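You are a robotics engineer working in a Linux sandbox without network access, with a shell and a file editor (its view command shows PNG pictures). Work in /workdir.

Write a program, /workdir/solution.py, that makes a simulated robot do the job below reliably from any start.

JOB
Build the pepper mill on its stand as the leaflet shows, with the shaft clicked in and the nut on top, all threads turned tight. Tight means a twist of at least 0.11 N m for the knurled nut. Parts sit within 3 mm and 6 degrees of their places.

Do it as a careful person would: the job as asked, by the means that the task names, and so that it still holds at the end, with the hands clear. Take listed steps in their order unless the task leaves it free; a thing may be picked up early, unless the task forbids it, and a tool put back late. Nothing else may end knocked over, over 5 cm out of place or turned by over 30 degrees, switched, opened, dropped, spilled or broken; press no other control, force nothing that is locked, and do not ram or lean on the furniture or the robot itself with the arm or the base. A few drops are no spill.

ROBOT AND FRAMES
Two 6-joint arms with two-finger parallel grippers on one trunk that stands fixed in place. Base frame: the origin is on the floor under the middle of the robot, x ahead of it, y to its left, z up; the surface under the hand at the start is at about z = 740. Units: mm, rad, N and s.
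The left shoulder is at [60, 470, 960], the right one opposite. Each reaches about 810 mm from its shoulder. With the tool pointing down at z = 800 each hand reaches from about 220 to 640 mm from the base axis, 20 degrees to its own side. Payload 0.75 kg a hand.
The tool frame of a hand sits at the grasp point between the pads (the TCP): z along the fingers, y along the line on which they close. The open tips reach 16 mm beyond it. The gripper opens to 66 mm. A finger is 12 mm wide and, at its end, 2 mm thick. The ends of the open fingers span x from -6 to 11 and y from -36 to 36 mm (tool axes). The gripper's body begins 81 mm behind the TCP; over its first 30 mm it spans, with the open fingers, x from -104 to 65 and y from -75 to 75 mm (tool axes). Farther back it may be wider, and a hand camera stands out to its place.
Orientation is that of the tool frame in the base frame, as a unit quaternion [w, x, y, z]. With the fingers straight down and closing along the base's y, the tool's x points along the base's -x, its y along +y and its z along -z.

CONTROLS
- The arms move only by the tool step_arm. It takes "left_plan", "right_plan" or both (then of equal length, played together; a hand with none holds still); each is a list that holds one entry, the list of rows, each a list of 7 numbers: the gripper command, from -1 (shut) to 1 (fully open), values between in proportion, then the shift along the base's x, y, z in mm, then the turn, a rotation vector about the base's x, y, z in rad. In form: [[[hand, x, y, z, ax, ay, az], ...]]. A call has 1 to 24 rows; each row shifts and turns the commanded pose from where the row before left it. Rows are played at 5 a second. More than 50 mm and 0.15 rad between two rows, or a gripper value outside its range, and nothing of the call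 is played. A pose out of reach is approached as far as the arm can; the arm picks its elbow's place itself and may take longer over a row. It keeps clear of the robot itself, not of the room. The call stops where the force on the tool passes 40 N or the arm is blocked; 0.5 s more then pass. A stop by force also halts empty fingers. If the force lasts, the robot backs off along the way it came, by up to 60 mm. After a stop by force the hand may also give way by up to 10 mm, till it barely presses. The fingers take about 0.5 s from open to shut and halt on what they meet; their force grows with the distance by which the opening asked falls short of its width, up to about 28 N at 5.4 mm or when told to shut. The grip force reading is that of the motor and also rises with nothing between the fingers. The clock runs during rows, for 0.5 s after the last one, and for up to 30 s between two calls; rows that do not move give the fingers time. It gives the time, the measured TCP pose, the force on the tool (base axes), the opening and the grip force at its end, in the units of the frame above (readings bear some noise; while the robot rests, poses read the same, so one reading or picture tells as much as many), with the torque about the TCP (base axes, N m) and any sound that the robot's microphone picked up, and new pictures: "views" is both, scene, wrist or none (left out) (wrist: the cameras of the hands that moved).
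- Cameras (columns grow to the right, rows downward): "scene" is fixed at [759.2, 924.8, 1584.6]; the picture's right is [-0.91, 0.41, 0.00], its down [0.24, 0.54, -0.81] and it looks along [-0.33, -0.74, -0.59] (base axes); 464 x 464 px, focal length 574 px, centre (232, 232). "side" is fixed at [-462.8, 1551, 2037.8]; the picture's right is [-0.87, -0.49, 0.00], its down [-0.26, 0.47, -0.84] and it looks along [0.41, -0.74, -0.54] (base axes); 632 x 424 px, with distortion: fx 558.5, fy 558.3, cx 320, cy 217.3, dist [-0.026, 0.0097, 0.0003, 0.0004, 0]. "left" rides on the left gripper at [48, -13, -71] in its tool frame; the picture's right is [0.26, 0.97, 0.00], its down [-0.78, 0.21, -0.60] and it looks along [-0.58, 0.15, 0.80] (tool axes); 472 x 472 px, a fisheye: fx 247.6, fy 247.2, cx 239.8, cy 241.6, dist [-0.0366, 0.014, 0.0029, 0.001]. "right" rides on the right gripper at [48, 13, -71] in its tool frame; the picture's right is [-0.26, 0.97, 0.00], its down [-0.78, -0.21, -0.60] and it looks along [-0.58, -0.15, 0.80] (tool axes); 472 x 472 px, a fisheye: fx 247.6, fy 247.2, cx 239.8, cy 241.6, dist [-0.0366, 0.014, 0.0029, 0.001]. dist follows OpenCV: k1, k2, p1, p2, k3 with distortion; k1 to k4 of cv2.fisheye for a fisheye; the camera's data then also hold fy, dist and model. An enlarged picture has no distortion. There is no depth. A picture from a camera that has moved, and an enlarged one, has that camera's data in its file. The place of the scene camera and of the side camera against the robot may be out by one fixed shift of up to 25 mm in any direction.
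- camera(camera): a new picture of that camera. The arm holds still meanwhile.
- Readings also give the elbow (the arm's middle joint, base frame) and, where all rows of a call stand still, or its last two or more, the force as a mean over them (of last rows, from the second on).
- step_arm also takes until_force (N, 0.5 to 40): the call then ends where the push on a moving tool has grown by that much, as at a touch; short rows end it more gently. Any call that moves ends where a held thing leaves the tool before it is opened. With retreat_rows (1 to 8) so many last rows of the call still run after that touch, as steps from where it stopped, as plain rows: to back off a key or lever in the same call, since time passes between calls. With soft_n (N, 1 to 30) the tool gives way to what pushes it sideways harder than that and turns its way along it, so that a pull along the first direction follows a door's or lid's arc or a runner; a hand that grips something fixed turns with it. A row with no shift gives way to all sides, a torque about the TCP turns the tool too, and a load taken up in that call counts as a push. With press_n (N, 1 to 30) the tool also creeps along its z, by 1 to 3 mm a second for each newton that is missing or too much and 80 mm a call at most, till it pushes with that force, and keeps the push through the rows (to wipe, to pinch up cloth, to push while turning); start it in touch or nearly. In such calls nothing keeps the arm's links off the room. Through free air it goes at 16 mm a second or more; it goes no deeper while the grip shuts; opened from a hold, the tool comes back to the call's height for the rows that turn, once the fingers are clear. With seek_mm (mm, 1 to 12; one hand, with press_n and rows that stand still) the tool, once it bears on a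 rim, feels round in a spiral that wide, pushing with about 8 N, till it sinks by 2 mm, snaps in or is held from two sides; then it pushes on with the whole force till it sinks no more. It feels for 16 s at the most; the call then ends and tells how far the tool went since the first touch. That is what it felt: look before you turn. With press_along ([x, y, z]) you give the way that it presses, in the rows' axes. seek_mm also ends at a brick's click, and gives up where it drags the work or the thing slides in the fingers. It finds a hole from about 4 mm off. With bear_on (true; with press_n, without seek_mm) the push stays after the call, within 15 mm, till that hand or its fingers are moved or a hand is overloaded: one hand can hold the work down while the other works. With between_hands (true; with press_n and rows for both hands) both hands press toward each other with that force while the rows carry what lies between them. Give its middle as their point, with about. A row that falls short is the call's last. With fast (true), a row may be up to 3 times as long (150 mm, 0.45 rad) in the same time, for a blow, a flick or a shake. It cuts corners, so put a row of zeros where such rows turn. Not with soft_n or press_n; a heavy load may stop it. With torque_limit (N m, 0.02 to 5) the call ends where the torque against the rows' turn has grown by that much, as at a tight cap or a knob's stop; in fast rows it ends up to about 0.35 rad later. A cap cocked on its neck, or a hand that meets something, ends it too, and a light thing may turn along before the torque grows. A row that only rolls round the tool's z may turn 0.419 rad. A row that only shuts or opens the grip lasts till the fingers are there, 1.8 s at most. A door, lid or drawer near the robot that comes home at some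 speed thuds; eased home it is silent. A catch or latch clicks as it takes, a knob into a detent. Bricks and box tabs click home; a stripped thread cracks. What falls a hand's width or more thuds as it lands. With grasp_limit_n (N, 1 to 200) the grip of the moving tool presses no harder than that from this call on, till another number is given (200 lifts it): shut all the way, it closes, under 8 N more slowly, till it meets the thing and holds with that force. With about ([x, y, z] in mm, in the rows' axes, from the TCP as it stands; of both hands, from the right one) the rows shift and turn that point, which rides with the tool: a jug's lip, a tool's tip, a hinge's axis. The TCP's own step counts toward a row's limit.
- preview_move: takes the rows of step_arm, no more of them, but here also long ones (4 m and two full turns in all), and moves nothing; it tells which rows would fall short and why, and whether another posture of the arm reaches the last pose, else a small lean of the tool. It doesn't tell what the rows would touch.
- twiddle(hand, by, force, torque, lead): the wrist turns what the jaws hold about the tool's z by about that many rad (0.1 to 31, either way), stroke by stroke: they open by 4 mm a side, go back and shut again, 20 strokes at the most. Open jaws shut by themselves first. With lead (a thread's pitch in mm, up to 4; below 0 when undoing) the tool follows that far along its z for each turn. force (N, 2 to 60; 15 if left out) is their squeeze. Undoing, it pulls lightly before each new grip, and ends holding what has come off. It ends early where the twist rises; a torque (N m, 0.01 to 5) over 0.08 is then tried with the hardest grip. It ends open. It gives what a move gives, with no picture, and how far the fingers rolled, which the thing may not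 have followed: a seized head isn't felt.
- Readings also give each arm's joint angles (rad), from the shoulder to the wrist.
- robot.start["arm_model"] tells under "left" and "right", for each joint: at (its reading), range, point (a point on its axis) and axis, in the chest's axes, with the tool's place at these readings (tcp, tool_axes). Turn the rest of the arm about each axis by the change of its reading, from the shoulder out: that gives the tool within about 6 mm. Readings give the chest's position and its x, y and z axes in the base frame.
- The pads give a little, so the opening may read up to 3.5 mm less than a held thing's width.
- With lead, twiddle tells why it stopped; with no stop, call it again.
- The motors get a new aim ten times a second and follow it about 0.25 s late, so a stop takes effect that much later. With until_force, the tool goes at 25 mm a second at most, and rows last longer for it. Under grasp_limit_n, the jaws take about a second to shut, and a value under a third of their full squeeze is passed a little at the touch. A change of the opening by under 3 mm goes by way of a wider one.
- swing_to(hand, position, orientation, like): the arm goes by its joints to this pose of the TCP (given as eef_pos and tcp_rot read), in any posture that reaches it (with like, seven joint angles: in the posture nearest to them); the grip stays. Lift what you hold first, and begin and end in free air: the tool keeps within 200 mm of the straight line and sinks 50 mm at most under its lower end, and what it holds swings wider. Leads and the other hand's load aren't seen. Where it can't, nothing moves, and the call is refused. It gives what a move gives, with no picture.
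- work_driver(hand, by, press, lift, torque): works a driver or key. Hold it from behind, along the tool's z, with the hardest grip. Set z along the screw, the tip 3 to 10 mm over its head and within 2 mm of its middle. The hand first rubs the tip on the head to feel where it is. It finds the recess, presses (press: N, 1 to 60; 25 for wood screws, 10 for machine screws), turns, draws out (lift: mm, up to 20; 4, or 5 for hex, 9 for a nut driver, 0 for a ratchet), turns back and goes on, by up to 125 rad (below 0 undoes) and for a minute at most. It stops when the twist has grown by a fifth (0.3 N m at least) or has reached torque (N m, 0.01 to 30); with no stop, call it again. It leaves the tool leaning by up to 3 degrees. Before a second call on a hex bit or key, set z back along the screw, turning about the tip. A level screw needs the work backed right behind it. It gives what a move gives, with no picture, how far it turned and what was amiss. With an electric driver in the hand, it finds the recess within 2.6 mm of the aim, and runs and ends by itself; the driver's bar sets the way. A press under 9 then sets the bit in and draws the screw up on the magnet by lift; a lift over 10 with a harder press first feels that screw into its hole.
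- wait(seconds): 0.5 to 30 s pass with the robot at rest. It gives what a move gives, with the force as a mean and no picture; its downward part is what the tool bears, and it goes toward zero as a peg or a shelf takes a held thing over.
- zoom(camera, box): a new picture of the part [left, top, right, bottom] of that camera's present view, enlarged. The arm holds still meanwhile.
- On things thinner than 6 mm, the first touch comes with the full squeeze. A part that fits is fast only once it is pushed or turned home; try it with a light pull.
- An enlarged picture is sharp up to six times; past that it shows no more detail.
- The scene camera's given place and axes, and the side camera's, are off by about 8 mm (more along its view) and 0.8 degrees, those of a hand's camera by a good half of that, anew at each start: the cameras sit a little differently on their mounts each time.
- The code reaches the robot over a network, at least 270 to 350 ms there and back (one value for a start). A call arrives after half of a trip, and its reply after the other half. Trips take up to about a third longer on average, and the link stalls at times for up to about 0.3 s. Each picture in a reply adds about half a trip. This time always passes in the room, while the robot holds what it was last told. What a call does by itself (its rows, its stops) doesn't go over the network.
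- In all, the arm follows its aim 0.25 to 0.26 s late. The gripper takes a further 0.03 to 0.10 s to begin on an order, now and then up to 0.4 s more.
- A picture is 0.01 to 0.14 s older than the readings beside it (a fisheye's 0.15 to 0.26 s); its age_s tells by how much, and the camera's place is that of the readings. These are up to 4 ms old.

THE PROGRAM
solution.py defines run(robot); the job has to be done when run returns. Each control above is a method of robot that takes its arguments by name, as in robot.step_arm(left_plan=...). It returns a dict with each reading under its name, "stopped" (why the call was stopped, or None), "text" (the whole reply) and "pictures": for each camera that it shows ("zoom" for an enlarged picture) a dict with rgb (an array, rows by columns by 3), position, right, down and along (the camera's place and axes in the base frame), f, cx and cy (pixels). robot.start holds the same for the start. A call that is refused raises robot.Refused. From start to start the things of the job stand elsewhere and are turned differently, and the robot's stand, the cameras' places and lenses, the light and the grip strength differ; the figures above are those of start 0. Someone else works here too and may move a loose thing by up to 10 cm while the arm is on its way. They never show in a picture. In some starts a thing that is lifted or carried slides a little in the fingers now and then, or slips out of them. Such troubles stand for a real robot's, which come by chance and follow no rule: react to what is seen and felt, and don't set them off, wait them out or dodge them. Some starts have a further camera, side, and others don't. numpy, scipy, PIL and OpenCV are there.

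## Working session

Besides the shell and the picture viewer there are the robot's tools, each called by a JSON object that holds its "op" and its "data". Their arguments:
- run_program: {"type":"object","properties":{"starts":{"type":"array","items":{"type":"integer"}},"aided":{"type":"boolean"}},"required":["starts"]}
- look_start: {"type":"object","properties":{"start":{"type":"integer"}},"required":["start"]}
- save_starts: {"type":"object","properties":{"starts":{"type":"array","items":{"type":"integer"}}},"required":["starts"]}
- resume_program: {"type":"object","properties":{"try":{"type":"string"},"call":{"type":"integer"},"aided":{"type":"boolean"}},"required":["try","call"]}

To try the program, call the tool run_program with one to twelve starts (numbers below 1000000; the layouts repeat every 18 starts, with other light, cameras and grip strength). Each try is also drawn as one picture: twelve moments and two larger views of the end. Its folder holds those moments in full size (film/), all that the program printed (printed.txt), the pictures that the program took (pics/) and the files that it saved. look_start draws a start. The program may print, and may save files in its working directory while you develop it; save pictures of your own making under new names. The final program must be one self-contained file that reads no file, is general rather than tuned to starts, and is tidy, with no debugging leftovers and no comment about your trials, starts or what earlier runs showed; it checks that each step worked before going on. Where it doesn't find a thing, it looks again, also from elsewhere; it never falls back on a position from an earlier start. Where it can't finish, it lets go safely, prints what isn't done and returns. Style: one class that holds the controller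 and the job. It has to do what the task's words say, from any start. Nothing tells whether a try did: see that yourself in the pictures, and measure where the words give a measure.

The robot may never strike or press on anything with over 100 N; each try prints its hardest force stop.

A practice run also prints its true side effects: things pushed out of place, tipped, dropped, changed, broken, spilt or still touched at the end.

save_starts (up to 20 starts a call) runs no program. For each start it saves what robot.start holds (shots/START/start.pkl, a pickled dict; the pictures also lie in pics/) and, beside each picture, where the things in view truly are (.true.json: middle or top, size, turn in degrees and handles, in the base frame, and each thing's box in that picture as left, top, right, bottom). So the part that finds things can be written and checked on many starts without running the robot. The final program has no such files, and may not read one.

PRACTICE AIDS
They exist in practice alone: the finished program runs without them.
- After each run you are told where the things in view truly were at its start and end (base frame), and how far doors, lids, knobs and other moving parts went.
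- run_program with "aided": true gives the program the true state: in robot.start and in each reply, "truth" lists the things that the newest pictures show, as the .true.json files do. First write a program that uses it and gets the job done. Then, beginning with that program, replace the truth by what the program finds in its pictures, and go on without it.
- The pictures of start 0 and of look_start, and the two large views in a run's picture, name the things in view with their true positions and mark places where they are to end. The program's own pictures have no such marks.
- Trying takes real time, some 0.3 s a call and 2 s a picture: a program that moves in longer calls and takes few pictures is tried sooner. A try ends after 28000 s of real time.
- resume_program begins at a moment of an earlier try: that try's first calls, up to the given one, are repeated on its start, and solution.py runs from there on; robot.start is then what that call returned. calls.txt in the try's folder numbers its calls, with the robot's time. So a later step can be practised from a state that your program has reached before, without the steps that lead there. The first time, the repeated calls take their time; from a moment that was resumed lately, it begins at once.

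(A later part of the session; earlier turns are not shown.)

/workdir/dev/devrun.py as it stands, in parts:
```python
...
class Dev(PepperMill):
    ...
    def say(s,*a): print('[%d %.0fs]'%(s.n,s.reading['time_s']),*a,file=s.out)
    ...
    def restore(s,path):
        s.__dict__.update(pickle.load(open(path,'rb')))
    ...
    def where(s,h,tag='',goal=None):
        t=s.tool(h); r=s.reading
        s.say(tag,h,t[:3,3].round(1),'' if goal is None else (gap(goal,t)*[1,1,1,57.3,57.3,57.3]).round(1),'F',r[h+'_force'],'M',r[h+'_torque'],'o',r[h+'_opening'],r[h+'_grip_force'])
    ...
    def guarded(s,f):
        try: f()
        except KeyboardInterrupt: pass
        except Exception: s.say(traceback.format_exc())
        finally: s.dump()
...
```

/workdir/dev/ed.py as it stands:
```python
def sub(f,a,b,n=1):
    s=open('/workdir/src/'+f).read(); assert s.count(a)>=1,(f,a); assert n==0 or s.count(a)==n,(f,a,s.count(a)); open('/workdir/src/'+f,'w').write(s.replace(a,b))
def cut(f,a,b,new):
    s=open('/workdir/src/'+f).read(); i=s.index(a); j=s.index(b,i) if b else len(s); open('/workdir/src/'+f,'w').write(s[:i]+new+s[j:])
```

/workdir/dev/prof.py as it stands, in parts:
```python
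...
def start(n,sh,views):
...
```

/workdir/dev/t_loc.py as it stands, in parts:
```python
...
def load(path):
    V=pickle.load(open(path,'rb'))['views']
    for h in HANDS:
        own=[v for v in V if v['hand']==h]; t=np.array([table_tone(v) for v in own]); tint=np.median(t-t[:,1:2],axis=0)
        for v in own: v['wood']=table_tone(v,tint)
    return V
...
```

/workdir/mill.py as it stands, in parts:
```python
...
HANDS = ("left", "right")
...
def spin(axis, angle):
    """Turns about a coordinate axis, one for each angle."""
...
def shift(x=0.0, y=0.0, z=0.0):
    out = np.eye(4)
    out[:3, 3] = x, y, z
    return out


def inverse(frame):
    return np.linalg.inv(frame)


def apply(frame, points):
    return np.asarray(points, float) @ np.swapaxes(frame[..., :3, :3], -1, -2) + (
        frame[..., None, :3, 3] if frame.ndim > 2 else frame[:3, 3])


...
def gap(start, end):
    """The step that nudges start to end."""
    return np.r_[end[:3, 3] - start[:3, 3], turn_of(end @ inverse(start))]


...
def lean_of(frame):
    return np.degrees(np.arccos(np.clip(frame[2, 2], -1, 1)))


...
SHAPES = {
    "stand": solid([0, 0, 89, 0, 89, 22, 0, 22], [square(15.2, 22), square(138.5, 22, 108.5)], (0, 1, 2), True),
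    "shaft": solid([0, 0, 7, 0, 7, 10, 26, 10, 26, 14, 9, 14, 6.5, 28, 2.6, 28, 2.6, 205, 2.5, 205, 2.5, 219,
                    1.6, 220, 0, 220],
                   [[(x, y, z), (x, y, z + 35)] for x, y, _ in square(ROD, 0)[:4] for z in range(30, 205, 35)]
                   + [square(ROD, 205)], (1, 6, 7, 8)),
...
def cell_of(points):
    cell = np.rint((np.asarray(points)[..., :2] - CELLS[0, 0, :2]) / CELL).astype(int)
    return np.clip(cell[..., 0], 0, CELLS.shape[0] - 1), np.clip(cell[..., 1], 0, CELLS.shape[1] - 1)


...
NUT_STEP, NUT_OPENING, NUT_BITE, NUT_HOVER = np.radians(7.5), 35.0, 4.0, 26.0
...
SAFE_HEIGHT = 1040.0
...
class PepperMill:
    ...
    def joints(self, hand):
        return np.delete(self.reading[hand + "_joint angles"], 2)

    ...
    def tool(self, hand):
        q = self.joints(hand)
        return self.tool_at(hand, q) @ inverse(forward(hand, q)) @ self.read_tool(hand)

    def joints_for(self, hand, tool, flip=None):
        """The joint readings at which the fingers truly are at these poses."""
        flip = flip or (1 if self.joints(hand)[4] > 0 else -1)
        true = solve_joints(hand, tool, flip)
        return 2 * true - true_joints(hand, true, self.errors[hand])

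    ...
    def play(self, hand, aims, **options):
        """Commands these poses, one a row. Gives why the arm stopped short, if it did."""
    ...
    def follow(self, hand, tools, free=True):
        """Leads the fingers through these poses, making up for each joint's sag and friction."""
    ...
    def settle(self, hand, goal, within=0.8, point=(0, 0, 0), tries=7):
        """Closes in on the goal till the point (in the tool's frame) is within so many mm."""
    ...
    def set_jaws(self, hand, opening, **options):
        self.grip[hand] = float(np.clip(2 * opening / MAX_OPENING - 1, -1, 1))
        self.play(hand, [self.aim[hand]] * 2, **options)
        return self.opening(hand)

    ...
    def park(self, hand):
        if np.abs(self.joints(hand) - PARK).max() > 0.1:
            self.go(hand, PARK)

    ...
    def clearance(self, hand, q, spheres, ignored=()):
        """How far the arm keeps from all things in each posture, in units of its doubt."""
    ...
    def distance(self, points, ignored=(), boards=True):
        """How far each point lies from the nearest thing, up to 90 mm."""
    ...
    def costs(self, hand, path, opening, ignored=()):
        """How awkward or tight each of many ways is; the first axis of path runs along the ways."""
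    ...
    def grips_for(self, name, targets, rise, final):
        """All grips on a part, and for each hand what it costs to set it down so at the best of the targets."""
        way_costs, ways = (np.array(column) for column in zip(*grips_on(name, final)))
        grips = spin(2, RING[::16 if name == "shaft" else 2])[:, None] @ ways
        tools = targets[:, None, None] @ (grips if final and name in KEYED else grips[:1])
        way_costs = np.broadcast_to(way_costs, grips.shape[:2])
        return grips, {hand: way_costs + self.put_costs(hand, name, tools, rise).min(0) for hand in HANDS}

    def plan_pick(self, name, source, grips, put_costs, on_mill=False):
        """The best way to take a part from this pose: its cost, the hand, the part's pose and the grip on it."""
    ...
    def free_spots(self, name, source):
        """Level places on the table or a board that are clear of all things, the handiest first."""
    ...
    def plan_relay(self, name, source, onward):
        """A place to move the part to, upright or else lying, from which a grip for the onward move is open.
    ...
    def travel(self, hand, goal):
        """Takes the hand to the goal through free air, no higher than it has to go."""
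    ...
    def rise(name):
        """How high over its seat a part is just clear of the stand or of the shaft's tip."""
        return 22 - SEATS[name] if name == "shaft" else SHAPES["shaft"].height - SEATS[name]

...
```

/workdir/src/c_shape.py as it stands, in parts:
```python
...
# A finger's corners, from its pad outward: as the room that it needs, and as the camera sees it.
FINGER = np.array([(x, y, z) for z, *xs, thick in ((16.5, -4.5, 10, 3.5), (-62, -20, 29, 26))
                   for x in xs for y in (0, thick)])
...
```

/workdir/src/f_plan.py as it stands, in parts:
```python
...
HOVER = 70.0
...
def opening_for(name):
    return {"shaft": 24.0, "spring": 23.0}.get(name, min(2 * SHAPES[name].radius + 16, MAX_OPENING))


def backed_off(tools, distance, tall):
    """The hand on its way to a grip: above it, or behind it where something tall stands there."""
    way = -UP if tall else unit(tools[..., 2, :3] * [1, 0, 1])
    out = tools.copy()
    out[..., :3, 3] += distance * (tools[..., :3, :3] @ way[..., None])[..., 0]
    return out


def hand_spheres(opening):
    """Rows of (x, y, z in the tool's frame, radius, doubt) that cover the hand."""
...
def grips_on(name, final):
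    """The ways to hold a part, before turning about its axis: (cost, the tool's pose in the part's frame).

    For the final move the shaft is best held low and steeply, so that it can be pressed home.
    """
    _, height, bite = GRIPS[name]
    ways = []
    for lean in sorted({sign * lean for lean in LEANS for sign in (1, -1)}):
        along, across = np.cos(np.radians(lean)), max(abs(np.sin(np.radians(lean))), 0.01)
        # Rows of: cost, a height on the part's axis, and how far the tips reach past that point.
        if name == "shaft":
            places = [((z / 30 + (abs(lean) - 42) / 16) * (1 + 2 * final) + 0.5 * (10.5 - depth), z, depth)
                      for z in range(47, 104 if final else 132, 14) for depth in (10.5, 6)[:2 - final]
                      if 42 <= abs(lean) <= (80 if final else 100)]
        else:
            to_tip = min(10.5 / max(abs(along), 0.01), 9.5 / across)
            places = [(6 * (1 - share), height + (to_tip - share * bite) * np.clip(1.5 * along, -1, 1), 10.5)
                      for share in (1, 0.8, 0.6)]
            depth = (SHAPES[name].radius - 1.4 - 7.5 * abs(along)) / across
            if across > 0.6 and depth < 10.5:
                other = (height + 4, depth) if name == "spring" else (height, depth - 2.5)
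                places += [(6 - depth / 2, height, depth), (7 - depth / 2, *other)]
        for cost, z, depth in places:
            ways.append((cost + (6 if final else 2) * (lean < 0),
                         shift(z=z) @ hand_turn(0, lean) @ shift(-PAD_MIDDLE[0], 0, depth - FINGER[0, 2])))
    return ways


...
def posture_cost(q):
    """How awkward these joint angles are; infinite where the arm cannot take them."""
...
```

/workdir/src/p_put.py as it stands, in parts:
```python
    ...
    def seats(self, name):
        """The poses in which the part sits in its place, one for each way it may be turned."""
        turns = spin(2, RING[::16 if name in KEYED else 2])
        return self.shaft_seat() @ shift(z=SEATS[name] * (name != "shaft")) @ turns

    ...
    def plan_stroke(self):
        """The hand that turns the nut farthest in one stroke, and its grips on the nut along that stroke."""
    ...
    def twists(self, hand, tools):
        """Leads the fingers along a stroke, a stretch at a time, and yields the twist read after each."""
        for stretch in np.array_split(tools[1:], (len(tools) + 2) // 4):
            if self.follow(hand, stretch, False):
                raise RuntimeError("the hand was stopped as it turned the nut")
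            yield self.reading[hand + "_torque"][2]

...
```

```bash
cd /workdir; W=215 dev/lg 030_start48 | sed -n '/1246s. head/,/1303s/p' | cut -c1-200; cat > dev/settle.py <<'E'
import sys; sys.path.insert(0,'/workdir/dev')
from devrun import *
class S(Dev):
    def line(s,hand,goal,stride=14.0,free=True):
        q0=s.joints(hand); r=super().line(hand,goal,stride,free)
        if s.talk:
            want=s.joints_for(hand,goal); got=s.joints_for(hand,s.tool(hand))
            s.say('  ',gap(goal,s.tool(hand))[:3].round(1),'moved',((s.joints(hand)-q0)*1000).round().astype(int),'miss',((got-want)*1000).round().astype(int),'drift',(s.drift[hand]*1000).round().astype(int).tolist())
        return r
def run(robot):
    d=S(robot); d.talk=False
    st=48 if abs(robot.start['left_eef_pos'][0]-X48)<0.5 else 42
    ck=pickle.load(open('/workdir/runs/030_start%d/put_nut.ck'%st,'rb'))
    for k in ('errors','places','built','ground','table_level','wood'): setattr(d,k,ck[k])
    def go():
        hand,grips=d.plan_stroke(); seat=d.seats('nut')[0]
        g=d.ground; d.ground=None
        for h in HANDS:
            d.play(h,[shift(z=max(0,SAFE_HEIGHT+20-d.aim[h][2,3]))@d.aim[h]]); d.park(h)
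        d.ground=g
        tools=seat@shift(z=NUT_HOVER)@grips
        d.travel(hand,tools[0]); d.say(hand,d.joints(hand)); d.set_jaws(hand,35)
        list(d.twists(hand,tools))
        tools=seat@shift(z=4)@grips
        for n in range(8):
            d.follow(hand,tools[-2::-1]); d.talk=True
            d.line(hand,tools[0],7); ok=d.settle(hand,tools[0],1.0); d.talk=False
            d.where(hand,'nut grip %s'%ok,tools[0])
            list(d.twists(hand,shift(z=-2)@tools))
    d.guarded(go)
E
python3 - <<'E'
import pickle
print(open('/workdir/runs/030_start48/log.txt').read()[:10])
E
ls shots | head -30; grep -n "twists\|def screw" src/p_put.py
```

```text
[773 1246s] head head e[-4.2 7. 5.] lean 0.4/0 score 0.07 [2.3 -1. 0.6 0.1 0.1 0.] left v [177, 178, 179]
[780 1262s] nut grip left [544.1 83.4 990.4] [-0.2 -0. -1.3 0.3 0.2 -0.2] F [15.7, -20.0, 2.7] M [0.2, 0.07, 0.15] o 34.5 0.0
[785 1272s] stroke 0.0 [-0.01 0.03 -0.03 -0.05] strain 0.00 nut z 4.0 tilt 0 yaw 127.0 shaft [553.0, 77.0, 862.0] 0 174.0 tip-nut [-5.1 2.6 3.6] o 20.5 30.4
[788 1278s] nut grip left [544.7 83.2 989.9] [0.4 -0.2 -1.5 -0. -0.1 0.5] F [6.4, -8.7, -2.8] M [0.01, 0.1, 0.04] o 35.5 0.2
[793 1287s] stroke 0.3 [-0.02 0.04 0.05 -0.01] strain 0.00 nut z 4.0 tilt 0 yaw 7.0 shaft [553.0, 78.0, 862.0] 0 174.0 tip-nut [-4.8 1. 6.2] o 20.5 30.1
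[803 1302s] nut grip left [544.4 82.6 1007.7] [0.1 -0.8 16.6 -1. -0.8 0.2] F [-5.7, 7.9, -4.6] M [-0.04, -0.08, -0.05] o 35.5 0.0
[804 1303s] TROUBLE the nut is not between the fingers
[89 113s] 
0
1
10
1004
101
11
12
123456
13
14
15
16
17
18
19
2
202
3
333
37
4
5
5005
56
6
7
77777
8
9
999999
227:    def twists(self, hand, tools):
234:    def screw(self, hand, grips, height):
241:        usual, strain = [list(self.twists(hand, tools))], 0.0
254:            for twist, free in zip(self.twists(hand, shift(z=-2) @ tools), expected):
```

```bash
cd /workdir; cat > /tmp/e12.py <<'E'
import sys; sys.path.insert(0,'/workdir/dev')
from ed import *
sub('c_shape.py','((16.5, -4.5, 10, 3.5), (-62, -20, 29, 26))','((16.5, -3.3, 9.8, 3.5), (-62, -20, 29, 26))')
cut('f_plan.py','            to_tip = min(','        for cost, z, depth in places:','''            deep = min(bite + 2.5, 10.5)
            to_corner = deep * abs(along) + 5.5 * across
            places = [(30 * (1 - share) ** 2, height + (to_corner - share * bite) * np.clip(1.5 * along, -1, 1), deep)
                      for share in (1, 0.8, 0.6)]
            depth = (SHAPES[name].radius - 1.4 - 7.5 * abs(along)) / across
            if across > 0.6 and depth < deep:
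                other = (height + 4, depth) if name == "spring" else (height, depth - 2.5)
                places += [(6 - depth / 2, height, depth), (7 - depth / 2, *other)]
''')
E
python3 /tmp/e12.py; cat > dev/t_near.py <<'E'
from devrun import *
class O(Dev):
    def __init__(s,ck): s.restore(ck); s.reading={}
    def say(s,*a): print(*a)
d=O('/workdir/runs/030_start43/put_bush.ck'); d.tried=[]
n='plate'
F=shift(528.5,34.4,742.4)@spin(2,np.radians(-51)); d.places[n]=F; d.table_level=742.4
print(apply(inverse(d.places['stand']),F[:3,3]), d.places['stand'][:3,3], d.ground.levels[cell_of(F[:3,3])])
print([d.ground.levels[cell_of(F[:3,3]+[x,0,0])]-740 for x in range(0,200,15)])
on=d.grips_for(n,d.seats(n),d.rise(n)+10,True)
print(d.plan_pick(n,F,*on).cost, len(d.free_spots(n,F)))
g,_=d.grips_for(n,d.seats(n),40,False)
for h in HANDS:
    tools=(F@g).reshape(-1,4,4); q=d.joints_for(h,tools,1); pc=posture_cost(q); ok=pc<20
    room=d.clearance(h,q[ok],hand_spheres(opening_for(n)),[n]); k=np.argsort(-room)[:5]
    print(h,ok.sum(),[(round(180-lean_of(tools[ok][i])),round(room[i],1),round(pc[ok][i],1)) for i in k])
    c=d.costs(h,[backed_off(tools,x,False) for x in (0,25,HOVER)],opening_for(n),[n]); print(c.min())
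try: print(d.plan_relay(n,F,on)[0].cost)
except RuntimeError as e: print(e)
E
python3 dev/t_near.py
```

```text
[ 55.04 -75.99   1.5 ] [446.67  80.31 740.74] 740.0
[np.float32(0.0), np.float32(0.0), np.float32(0.0), np.float32(0.0), np.float32(0.0), np.float32(0.0), np.float32(0.0), np.float32(0.0), np.float32(0.0), np.float32(0.0), np.float32(0.0), np.float32(0.0), np.float32(60.0), np.float32(100.0)]
inf 457
left 456 [(40, np.float64(-3.6), np.float64(2.7)), (42, np.float64(-3.9), np.float64(2.7)), (44, np.float64(-4.2), np.float64(2.7)), (46, np.float64(-4.3), np.float64(2.9)), (46, np.float64(-4.3), np.float64(2.8))]
inf
right 223 [(54, np.float64(-4.8), np.float64(2.8)), (40, np.float64(-5.0), np.float64(3.1)), (40, np.float64(-5.0), np.float64(3.1)), (40, np.float64(-5.0), np.float64(3.0)), (42, np.float64(-5.0), np.float64(2.8))]
inf
no grip on the plate is within reach
```

```bash
cd /workdir; cat >> dev/t_near.py <<'E'
print({k:v[:3,3].round() for k,v in d.places.items()})
h='left'; sp=hand_spheres(opening_for(n))
tools=(F@g).reshape(-1,4,4); q=d.joints_for(h,tools,1); pc=posture_cost(q)
for L in (0,12,24,40):
    ok=(pc<20)&(np.abs(180-np.degrees(np.arccos(tools[:,2,2].clip(-1,1)))-L)<1)
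    room=d.clearance(h,q[ok],sp,[n]); i=room.argmax(); t=tools[ok][i]
    P=apply(t,sp[:,:3]); r=(d.distance(P,[n])-sp[:,3])/sp[:,4]; j=r.argmin()
    print(L,room[i],r[j],sp[j],P[j],t[:3,0])
E
python3 dev/t_near.py | tail -6
```

```text
left 456 [(40, np.float64(-3.6), np.float64(2.7)), (42, np.float64(-3.9), np.float64(2.7)), (44, np.float64(-4.2), np.float64(2.7)), (46, np.float64(-4.3), np.float64(2.9)), (46, np.float64(-4.3), np.float64(2.8))]
inf
right 223 [(54, np.float64(-4.8), np.float64(2.8)), (40, np.float64(-5.0), np.float64(3.1)), (40, np.float64(-5.0), np.float64(3.1)), (40, np.float64(-5.0), np.float64(3.0)), (42, np.float64(-5.0), np.float64(2.8))]
inf
no grip on the plate is within reach
{'stand': array([447.,  80., 741.]), 'shaft': array([447.,  80., 753.]), 'ring': array([447.,  80., 767.]), 'spring': array([447.,  80., 781.]), 'foot': array([447.,  80., 767.]), 'band': array([446.,  80., 803.]), 'waist': array([446.,  80., 817.]), 'window': array([446.,  80., 862.]), 'shoulder': array([446.,  80., 886.]), 'nut': array([ 632., -357.,  745.]), 'plate': array([528.,  34., 742.]), 'head': array([637., 118., 745.]), 'bush': array([446.,  80., 908.])}Traceback (most recent call last):
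  File "/workdir/dev/t_near.py", line 25, in <module>
    room=d.clearance(h,q[ok],sp,[n]); i=room.argmax(); t=tools[ok][i]
                                        ~~~~~~~~~~~^^
ValueError: attempt to get argmax of an empty sequence
```

```bash
cd /workdir; python3 - <<'E'
s=open('dev/t_near.py').read()
s=s[:s.index("print({k:v")]+'''
sp=hand_spheres(opening_for(n))
for h in HANDS:
  for flip in (1,-1):
    tools=(F@g).reshape(-1,4,4); q=d.joints_for(h,tools,flip); pc=posture_cost(q)
    lean=(180-np.degrees(np.arccos(tools[:,2,2].clip(-1,1))))*np.sign(tools[:,2,0])
    for L in sorted(set(lean.round())):
        ok=(pc<20)&(np.abs(lean-L)<1)
        if not ok.any() or abs(L)>62: continue
        room=d.clearance(h,q[ok],sp,[n]); i=room.argmax(); t=tools[ok][i]
        P=apply(t,sp[:,:3]); r=(d.distance(P,[n])-sp[:,3])/sp[:,4]; j=r.argmin()
        print(h,flip,L,ok.sum(),'%.1f %.1f'%(room[i],r[j]),sp[j,:4],P[j].round(),'head %.0f'%np.degrees(np.arctan2(t[1,2],t[0,2])),q[ok][i])
'''
open('dev/t_near.py','w').write(s)
E
python3 dev/t_near.py | tail -n +8
```

```text
no grip on the plate is within reach
left 1 -62.0 24 -5.2 -5.2 [ 15.56 -32.25  -7.05   0.  ] [495.  52. 750.] head -85 [ 0.53  1.08  1.2   1.5   0.79 -2.13]
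left 1 -54.0 24 -5.3 -5.3 [-12. -60. -95.  16.] [462. 104. 829.] head -85 [ 0.56  1.04  1.18  1.26  0.73 -1.9 ]
left 1 -46.0 24 -5.1 -5.1 [ 13.45 -29.77   1.59   0.  ] [500.  50. 753.] head -96 [ 0.56  1.13  0.91  0.9   0.93 -1.66]
left 1 -44.0 24 -5.1 -5.1 [ 13.45 -29.77   1.59   0.  ] [500.  50. 753.] head -96 [ 0.57  1.13  0.9   0.84  0.93 -1.61]
left 1 -42.0 24 -4.8 -4.8 [ 13.45 -29.77   1.59   0.  ] [500.  51. 756.] head -96 [ 0.58  1.12  0.88  0.79  0.94 -1.56]
left 1 -40.0 28 -4.5 -4.5 [ 13.45 -29.77   1.59   0.  ] [500.  51. 756.] head -96 [ 0.58  1.12  0.86  0.74  0.95 -1.51]
left 1 -34.0 29 -5.5 -5.5 [-12. -60. -95.  16.] [474.  87. 852.] head -96 [ 0.61  1.14  0.78  0.58  0.99 -1.37]
left 1 -24.0 24 -6.5 -6.5 [   0.    0. -165.   42.] [497.  95. 917.] head -62 [ 0.72  1.03  0.95  0.18  0.77 -0.52]
left 1 24.0 21 -6.7 -6.7 [   0.    0. -165.   42.] [494.  99. 915.] head -62 [0.72 1.01 0.98 0.19 0.75 2.61]
left 1 34.0 27 -5.2 -5.2 [ 14.  60. -95.  16.] [474.  89. 850.] head -96 [0.61 1.13 0.8  0.59 0.98 1.75]
left 1 40.0 27 -3.6 -3.6 [-6.47 29.77  1.59  0.  ] [500.  49. 758.] head -96 [0.58 1.12 0.87 0.74 0.94 1.61]
left 1 42.0 24 -3.9 -3.9 [-6.47 29.77  1.59  0.  ] [500.  49. 757.] head -96 [0.57 1.12 0.89 0.8  0.93 1.56]
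left 1 44.0 24 -4.2 -4.2 [-6.47 29.77  1.59  0.  ] [500.  49. 757.] head -96 [0.56 1.12 0.91 0.85 0.93 1.52]
left 1 46.0 24 -4.3 -4.3 [-6.47 29.77  1.59  0.  ] [500.  49. 754.] head -96 [0.55 1.13 0.92 0.9  0.93 1.47]
left 1 54.0 27 -4.9 -4.9 [ 14.  60. -95.  16.] [462. 106. 827.] head -85 [0.55 1.05 1.18 1.27 0.73 1.22]
left 1 62.0 21 -10.7 -10.7 [-104.  -22.  -96.    0.] [456. 159. 710.] head -51 [0.71 0.95 1.55 2.7  0.44 0.26]
left -1 -62.0 27 -5.2 -5.2 [ 15.56 -32.25  -7.05   0.  ] [495.  52. 750.] head -85 [ 0.53  1.08  1.2  -1.64 -0.83  1.01]
left -1 -54.0 27 -5.3 -5.3 [-12. -60. -95.  16.] [462. 104. 829.] head -85 [ 0.56  1.04  1.18 -1.88 -0.77  1.24]
left -1 -46.0 24 -5.1 -5.1 [ 13.45 -29.77   1.59   0.  ] [500.  50. 753.] head -96 [ 0.56  1.13  0.91 -2.25 -0.97  1.48]
left -1 -44.0 24 -5.1 -5.1 [ 13.45 -29.77   1.59   0.  ] [500.  50. 753.] head -96 [ 0.57  1.13  0.9  -2.3  -0.97  1.53]
left -1 -42.0 27 -4.8 -4.8 [ 13.45 -29.77   1.59   0.  ] [500.  51. 756.] head -96 [ 0.58  1.12  0.88 -2.35 -0.98  1.58]
left -1 -40.0 30 -4.5 -4.5 [ 13.45 -29.77   1.59   0.  ] [500.  51. 756.] head -96 [ 0.58  1.12  0.86 -2.4  -0.99  1.63]
left -1 -34.0 26 -5.5 -5.5 [-12. -60. -95.  16.] [474.  87. 852.] head -96 [ 0.61  1.14  0.78 -2.56 -1.03  1.77]
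left -1 -24.0 18 -6.5 -6.5 [   0.    0. -165.   42.] [497.  95. 917.] head -62 [ 0.72  1.03  0.95 -2.96 -0.81  2.62]
left -1 24.0 18 -6.7 -6.7 [   0.    0. -165.   42.] [494.  99. 915.] head -62 [ 0.72  1.01  0.98 -2.96 -0.79 -0.53]
left -1 34.0 27 -5.2 -5.2 [ 14.  60. -95.  16.] [474.  89. 850.] head -96 [ 0.61  1.13  0.8  -2.55 -1.02 -1.39]
left -1 40.0 30 -3.6 -3.6 [-6.47 29.77  1.59  0.  ] [500.  49. 758.] head -96 [ 0.58  1.12  0.87 -2.4  -0.98 -1.53]
left -1 42.0 27 -3.9 -3.9 [-6.47 29.77  1.59  0.  ] [500.  49. 757.] head -96 [ 0.57  1.12  0.89 -2.35 -0.97 -1.58]
left -1 44.0 24 -4.2 -4.2 [-6.47 29.77  1.59  0.  ] [500.  49. 757.] head -96 [ 0.56  1.12  0.91 -2.29 -0.97 -1.62]
left -1 46.0 24 -4.3 -4.3 [-6.47 29.77  1.59  0.  ] [500.  49. 754.] head -96 [ 0.55  1.13  0.92 -2.24 -0.97 -1.67]
left -1 54.0 27 -4.9 -4.9 [ 14.  60. -95.  16.] [462. 106. 827.] head -85 [ 0.55  1.05  1.18 -1.87 -0.77 -1.92]
left -1 62.0 21 -10.7 -10.7 [-104.  -22.  -96.    0.] [537. 179. 710.] head -85 [ 0.53  1.09  1.21 -1.64 -0.84 -2.14]
right 1 -62.0 16 -5.0 -5.0 [-3.3 25.5 16.5  0. ] [507.  51. 755.] head 73 [ 0.68  1.11  1.14  1.69  0.52 -2.11]
right 1 -54.0 12 -5.1 -5.1 [-3.3 25.5 16.5  0. ] [507.  51. 755.] head 73 [ 0.7   1.09  1.08  1.27  0.47 -1.69]
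right 1 -46.0 18 -5.1 -5.1 [-3.3 25.5 16.5  0. ] [507.  51. 755.] head 73 [ 0.72  1.1   0.97  0.81  0.52 -1.23]
right 1 -44.0 17 -5.1 -5.1 [-3.3 25.5 16.5  0. ] [507.  51. 754.] head 73 [ 0.72  1.11  0.94  0.72  0.55 -1.13]
right 1 -42.0 15 -5.0 -5.0 [-3.3 25.5 16.5  0. ] [507.  51. 754.] head 73 [ 0.73  1.12  0.9   0.63  0.59 -1.05]
right 1 -40.0 15 -5.0 -5.0 [-3.3 25.5 16.5  0. ] [507.  51. 754.] head 73 [ 0.73  1.13  0.86  0.55  0.63 -0.97]
right 1 -34.0 9 -6.8 -6.8 [-3.3 25.5 16.5  0. ] [510.  54. 753.] head 62 [ 0.78  1.14  0.8   0.22  0.66 -0.49]
right 1 34.0 9 -7.3 -7.3 [  9.8 -25.5  16.5   0. ] [511.  56. 756.] head 62 [0.78 1.12 0.84 0.23 0.64 2.64]
right 1 40.0 15 -5.8 -5.8 [  9.8 -25.5  16.5   0. ] [507.  52. 755.] head 73 [0.73 1.12 0.89 0.57 0.61 2.15]
right 1 42.0 16 -5.8 -5.8 [  9.8 -25.5  16.5   0. ] [507.  52. 755.] head 73 [0.72 1.11 0.93 0.65 0.57 2.07]
right 1 44.0 18 -5.6 -5.6 [  9.8 -25.5  16.5   0. ] [507.  52. 757.] head 73 [0.72 1.1  0.96 0.74 0.54 1.98]
right 1 46.0 15 -5.3 -5.3 [  9.8 -25.5  16.5   0. ] [507.  52. 758.] head 73 [0.71 1.09 1.   0.84 0.52 1.88]
right 1 54.0 12 -4.8 -4.8 [  9.8 -25.5  16.5   0. ] [507.  52. 758.] head 73 [0.69 1.09 1.1  1.29 0.47 1.42]
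right 1 62.0 15 -10.6 -10.7 [-104.  -22.  -96.    0.] [465. -95. 710.] head 73 [0.68 1.11 1.15 1.71 0.53 1.01]
right -1 -62.0 16 -5.0 -5.0 [-3.3 25.5 16.5  0. ] [507.  51. 755.] head 73 [ 0.68  1.11  1.14 -1.45 -0.53  1.03]
right -1 -54.0 12 -5.1 -5.1 [-3.3 25.5 16.5  0. ] [507.  51. 755.] head 73 [ 0.7   1.09  1.08 -1.87 -0.48  1.45]
right -1 -46.0 18 -5.1 -5.1 [-3.3 25.5 16.5  0. ] [507.  51. 755.] head 73 [ 0.72  1.1   0.97 -2.33 -0.53  1.91]
right -1 -44.0 14 -5.1 -5.1 [-3.3 25.5 16.5  0. ] [507.  51. 754.] head 73 [ 0.72  1.11  0.94 -2.43 -0.56  2.01]
right -1 -42.0 12 -5.0 -5.0 [-3.3 25.5 16.5  0. ] [507.  51. 754.] head 73 [ 0.73  1.12  0.9  -2.51 -0.6   2.1 ]
right -1 -40.0 12 -5.0 -5.0 [-3.3 25.5 16.5  0. ] [507.  51. 754.] head 73 [ 0.73  1.13  0.86 -2.59 -0.64  2.18]
right -1 -34.0 6 -6.8 -6.8 [-3.3 25.5 16.5  0. ] [510.  54. 753.] head 62 [ 0.78  1.14  0.8  -2.92 -0.67  2.65]
right -1 34.0 9 -7.3 -7.3 [  9.8 -25.5  16.5   0. ] [511.  56. 756.] head 62 [ 0.78  1.12  0.84 -2.91 -0.64 -0.5 ]
right -1 40.0 12 -5.8 -5.8 [  9.8 -25.5  16.5   0. ] [507.  52. 755.] head 73 [ 0.73  1.12  0.89 -2.58 -0.62 -0.99]
right -1 42.0 13 -5.8 -5.8 [  9.8 -25.5  16.5   0. ] [507.  52. 755.] head 73 [ 0.72  1.11  0.93 -2.49 -0.58 -1.07]
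right -1 44.0 15 -5.6 -5.6 [  9.8 -25.5  16.5   0. ] [507.  52. 757.] head 73 [ 0.72  1.1   0.96 -2.41 -0.55 -1.16]
right -1 46.0 15 -5.3 -5.3 [  9.8 -25.5  16.5   0. ] [507.  52. 758.] head 73 [ 0.71  1.09  1.   -2.31 -0.52 -1.26]
right -1 54.0 12 -4.8 -4.8 [  9.8 -25.5  16.5   0. ] [507.  52. 758.] head 73 [ 0.69  1.09  1.1  -1.85 -0.48 -1.72]
right -1 62.0 12 -10.6 -10.7 [-104.  -22.  -96.    0.] [465. -95. 710.] head 73 [ 0.68  1.11  1.15 -1.43 -0.54 -2.13]
```

```bash
cd /workdir; wc -l src/*.py; ls dev; ls runs | tail -12
```

```text
   218 src/a_geo.py
    97 src/b_cal.py
   269 src/c_shape.py
    81 src/d_parts.py
   486 src/e_find.py
   111 src/f_plan.py
   252 src/m_ctl.py
   148 src/n_plan.py
   272 src/o_pick.py
   296 src/p_put.py
    98 src/q_job.py
  2328 total
__pycache__
ba.py
base.py
build.py
crop.py
devrun.py
ed.py
fing.py
fits.py
fric.py
full.py
insp.pkl
kfit.py
kin.py
lay.py
lg
lib.py
mk
mk_insp.py
mkck.py
nutx.py
ortho.py
ov.py
ov2.py
prof.py
prof2.py
prof3.py
seq.py
settle.py
sheet.py
show.py
sp_029_start41.pkl
sp_029_start42.pkl
sp_029_start43.pkl
sp_029_start47.pkl
sp_029_start49.pkl
st_grip.py
st_hand.py
st_insp.py
st_tag.py
t_absent.py
t_b.py
t_body.py
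t_cal.py
t_cal2.py
t_coil.py
t_coil2.py
t_conf.py
t_conf2.py
t_dbg.py
t_feat.py
t_feat2.py
t_fing.py
t_fing2.py
t_fing3.py
t_fing4.py
t_hand.py
t_id.py
t_loc.py
t_map.py
t_map2.py
t_marg.py
t_meas.py
t_meas2.py
t_mem.py
t_n3.py
t_near.py
t_nut.py
t_nut2.py
t_one.py
t_plan.py
t_plan2.py
t_reach.py
t_relay.py
t_relay2.py
t_seat.py
t_spots.py
t_spr.py
t_spr2.py
t_spr3.py
t_spr4.py
t_spr5.py
t_survey.py
t_tip.py
t_wood.py
tour.py
029_start49
029_start55
030_start39
030_start41
030_start42
030_start43
030_start45
030_start46
030_start48
030_start50
030_start51
030_start53
```

```bash
cd /workdir; cat src/m_ctl.py
```

```text
# ------------------------------------------------------------------ the controller and the job

SAFE_HEIGHT = 1040.0
PARK = np.array([-0.04, -0.38, 1.82, 0.0, 1.7, -0.04])
TOUR = np.array([
    [-0.61, -0.14, 1.78, 0.68, 1.46, 1.59], [0.25, -0.04, 1.92, 0.82, 0.53, 2.11],
    [0.49, 0.27, 1.35, 0.52, 1.12, 2.16], [0.83, 0.31, 1.28, 0.47, 1.23, 2.12],
    [0.29, 0.16, 1.27, 0.87, 1.68, 1.66], [0.81, -0.02, 1.43, -0.11, 1.34, 0.26],
    [0.92, 0.23, 1.23, 0.08, 1.61, -0.88], [1.08, 0.38, 1.23, -0.75, 1.8, -1.29],
    [0.56, 0.19, 1.35, -0.34, 1.65, -1.44], [0.18, -0.23, 1.76, -0.2, 1.73, -1.03],
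    [0.18, -0.06, 1.52, 0.04, 1.6, -0.48]])


class PepperMill:
    """Drives both arms, looks for the parts and builds the mill."""

    def __init__(self, robot):
        self.robot = robot
        self.reading = robot.start
        self.errors = {h: np.zeros(len(ERROR_SPREAD)) for h in HANDS}
        self.aim = {h: self.read_tool(h) for h in HANDS}
        self.drift = {h: np.zeros((2, 6)) for h in HANDS}
        self.grip = {h: 1.0 for h in HANDS}
        self.lens = {h: robot.start["pictures"][h] for h in HANDS}
        self.mount = {h: inverse(self.read_tool(h)) @ camera_frame(self.lens[h]) for h in HANDS}
        self.wood = {}
        self.ground = None
        self.table_level = TABLE
        self.sightings = []
        self.places = {}
        self.built = []
        self.held = None
        self.tried = []
        self.last_hand = "left"
        self.clicked = False

    # -------------------------------------------------------------- readings

    def call(self, control, **arguments):
        try:
            reply = getattr(self.robot, control)(**arguments)
        except self.robot.Refused as reason:
            raise RuntimeError("%s was refused: %s" % (control, reason)) from reason
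        if "left_eef_pos" in reply:
            self.reading = reply
        for sound in re.findall(r"\b(snap|pop)\b", reply["text"]):
            self.clicked = sound == "snap"
        return reply

    def joints(self, hand):
        return np.delete(self.reading[hand + "_joint angles"], 2)

    def read_tool(self, hand):
        turn = Rotation.from_quat(np.roll(self.reading[hand + "_tcp_rot"], -1))
        return pose(self.reading[hand + "_eef_pos"], turn.as_rotvec())

    def opening(self, hand):
        return self.reading[hand + "_opening"]

    def tool_at(self, hand, q):
        """Where the fingers truly are when the joints read q."""
        return forward(hand, true_joints(hand, q, self.errors[hand]))

    def tool(self, hand):
        q = self.joints(hand)
        return self.tool_at(hand, q) @ inverse(forward(hand, q)) @ self.read_tool(hand)

    def joints_for(self, hand, tool, flip=None):
        """The joint readings at which the fingers truly are at these poses."""
        flip = flip or (1 if self.joints(hand)[4] > 0 else -1)
        true = solve_joints(hand, tool, flip)
        return 2 * true - true_joints(hand, true, self.errors[hand])

    # -------------------------------------------------------------- moving

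    def play(self, hand, aims, **options):
        """Commands these poses, one a row. Gives why the arm stopped short, if it did."""
        rows = []
        for aim in aims:
            step = gap(self.aim[hand], aim)
            count = int(max(np.linalg.norm(step[:3]) / 48, np.linalg.norm(step[3:]) / 0.145)) + 1
            rows += [[self.grip[hand], *(step / count).tolist()]] * count
            self.aim[hand] = aim
        for first in range(0, len(rows), 24):
            reply = self.call("step_arm", **{hand + "_plan": [rows[first:first + 24]]}, **options)
            if reply["stopped"] or "out of reach" in reply["text"]:
                self.steady(hand)
                return reply["stopped"] or "out of reach"
        return None

    def command_joints(self, hand, q):
        aim = forward(hand, q)
        reply = self.call("swing_to", hand=hand, position=aim[:3, 3].tolist(),
                          orientation=np.roll(Rotation.from_matrix(aim[:3, :3]).as_quat(), 1).tolist(),
                          like=np.insert(q, 2, 0).tolist())
        self.aim[hand] = aim
        return reply["stopped"]

    def steady(self, hand):
        """After a stop the robot keeps an aim of its own: commands the pose that holds the arm where it is."""
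        q = self.joints(hand) - dead_band(hand, self.joints(hand))[0]
        self.aim[hand] = forward(hand, q)
        with contextlib.suppress(RuntimeError):
            self.command_joints(hand, q)

    def follow(self, hand, tools, free=True):
        """Leads the fingers through these poses, making up for each joint's sag and friction."""
        here = self.joints_for(hand, self.tool(hand))
        path = self.joints_for(hand, np.asarray(tools))
        if not np.isfinite(path).all():
            raise RuntimeError("a pose is out of reach")
        read = solve_joints(hand, self.read_tool(hand), np.sign(here[4]))
        path = read + wrap(np.vstack([here, path]) - here)
        way = np.clip(np.diff(path, axis=0) / 0.0008, -1, 1)
        way = np.vstack([way[:1], way])
        middle, half = dead_band(hand, path)
        drift = self.drift[hand]
        command = path - middle + way * half - (drift[0] * (1 - way) + drift[1] * (1 + way)) / 2
        stopped = self.play(hand, forward(hand, command[0 if len(tools) > 1 else 1:]))
        if free and not stopped:
            miss = wrap(self.joints_for(hand, self.tool(hand)) - here - (path[-1] - read))
            drift += 0.6 * np.clip(miss, -0.015, 0.015) * np.maximum([-way[-1], way[-1]], 0)
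        return stopped

    def line(self, hand, goal, stride=14.0, free=True):
        start = self.tool(hand)
        step = gap(start, goal)
        count = int(max(np.linalg.norm(step[:3]), 150 * np.linalg.norm(step[3:])) / stride) + 1
        return self.follow(hand, between(start, goal, count), free)

    def settle(self, hand, goal, within=0.8, point=(0, 0, 0), tries=7):
        """Closes in on the goal till the point (in the tool's frame) is within so many mm."""
        for _ in range(tries):
            tool = self.tool(hand)
            miss = (apply(goal, point) - apply(tool, point)) * [1, 1, 0.6]
            if np.linalg.norm(miss) < within and np.linalg.norm(gap(tool, goal)[3:]) < 0.012:
                return True
            if self.line(hand, goal):
                break
        return False

    def swing(self, hand, q):
        """Goes straight by the joints to these readings."""
        start = self.joints(hand)
        count = int(np.abs((q - start) * [1.6, 1.6, 1.2, 0.8, 0.8, 0.8]).max()) + 1
        for leg in np.linspace(start, q, count + 1)[1:]:
            middle, half = dead_band(hand, leg)
            leg = leg - middle + half * np.clip((q - start) / 0.03, -1, 1)
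            try:
                stopped = self.command_joints(hand, leg)
            except RuntimeError:
                stopped = self.play(hand, forward(hand, np.linspace(self.joints(hand), leg, 13)[1:]))
            if stopped:
                self.steady(hand)
                return stopped
        self.drift[hand] *= 0.5
        return None

    def set_jaws(self, hand, opening, **options):
        self.grip[hand] = float(np.clip(2 * opening / MAX_OPENING - 1, -1, 1))
        self.play(hand, [self.aim[hand]] * 2, **options)
        return self.opening(hand)

    # -------------------------------------------------------------- looking

    def register(self, view):
        """Gives a view the true place of its camera and of its hand."""
        hand = view["hand"]
        view["frame"] = true_camera(view, self.errors[hand])
        view["tool"] = view["frame"] @ inverse(self.eye(hand))
        view["wood"] = self.wood.get(hand)
        return view

    def eye(self, hand):
        """The camera's pose in the frame of the fingers."""
        return nudged(self.mount[hand], self.errors[hand][11:])

    def look(self, hand, points=None, margin=0.0):
        """A picture from this hand; enlarged to these points and so many mm round them, if given."""
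        if points is None:
            view = dict(self.call("camera", camera=hand)["pictures"][hand])
        else:
            lens = dict(self.lens[hand], frame=self.tool(hand) @ self.eye(hand))
            points = np.reshape(points, (-1, 3))
            around = (points[:, None] + margin * np.vstack([np.eye(3), -np.eye(3)])).reshape(-1, 3)
            pixels = project(lens, around)
            size = lens["rgb"].shape[0]
            half = np.clip(np.ptp(pixels, axis=0).max() / 2, 36, 150)
            middle = np.clip((pixels.min(0) + pixels.max(0)) / 2, half, size - half)
            box = [int(round(v)) for v in (*(middle - half), *(middle + half))]
            view = dict(self.call("zoom", camera=hand, box=box)["pictures"]["zoom"])
        view.update(hand=hand, q=self.joints(hand), read=camera_frame(view), opening=self.opening(hand))
        return self.register(view)

    def free_hands(self):
        return [OTHER[self.held.hand]] if self.held else HANDS

    def outlines(self, names):
        return [(SCREEN if name == "shaft" else SHAPES[name], self.places[name]) for name in names]

    def look_down(self, spot, margin):
        """An enlarged picture of the table round the spot, from a safe height."""
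        target = np.array([spot[0], spot[1], TABLE + 10])
        rim = target + revolved(margin, 0, RING[::8])
        options = []
        for hand in self.free_hands():
            inward = unit((shoulder_of(hand) - target) * [1, 1, 0])
            for heading, lean, back in itertools.product(RING[::4], (8, 20, 32), (0, 60, 120, 180, 240)):
                tool = hand_turn(heading, lean)
                tool[:3, 3] = target + back * inward - apply(tool, self.eye(hand)[:3, 3])
                tool[2, 3] = SAFE_HEIGHT
                q = self.joints_for(hand, tool, 1)
                if within_range(q) and q[4] > 0.4:
                    view = dict(self.lens[hand], tool=tool, frame=tool @ self.eye(hand), opening=self.opening(hand))
                    travel = np.abs(q - self.joints(hand)).sum()
                    options.append((back / 40 + 0.3 * travel - 20 * in_sight(view, rim).mean(), hand, q))
        if not options:
            raise RuntimeError("no view of the table at %.0f, %.0f" % tuple(spot[:2]))
        _, hand, q = min(options, key=lambda option: option[0])
        self.park(OTHER[hand])
        self.go(hand, q)
        return dict(self.look(hand, rim), blockers=self.outlines(self.built))

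    def go(self, hand, q):
        """Goes to a posture high above the table."""
        if self.ground:
            self.travel(hand, self.tool_at(hand, q))
        elif self.swing(hand, q):
            raise RuntimeError("the arm was stopped on its way")

    def park(self, hand):
        if np.abs(self.joints(hand) - PARK).max() > 0.1:
            self.go(hand, PARK)

    def calibrate(self):
        """Finds both arms' joint errors from pictures of the table taken in many postures."""
        views = []
        for hand in HANDS:
            self.play(hand, [shift(z=max(0, SAFE_HEIGHT + 20 - self.aim[hand][2, 3])) @ self.aim[hand]])
            self.park(hand)
        for hand in HANDS:
            for q in TOUR:
                self.swing(hand, q)
                views.append(self.look(hand))
            self.park(hand)
        for view in views:
            view["free"] = free_pixels(view)
        self.errors = adjust_arms(views, feature_tracks(views))
        for hand in HANDS:
            self.wood[hand] = np.median([table_tone(self.register(v)) for v in views if v["hand"] == hand], axis=0)
        return [self.register(view) for view in views]
```

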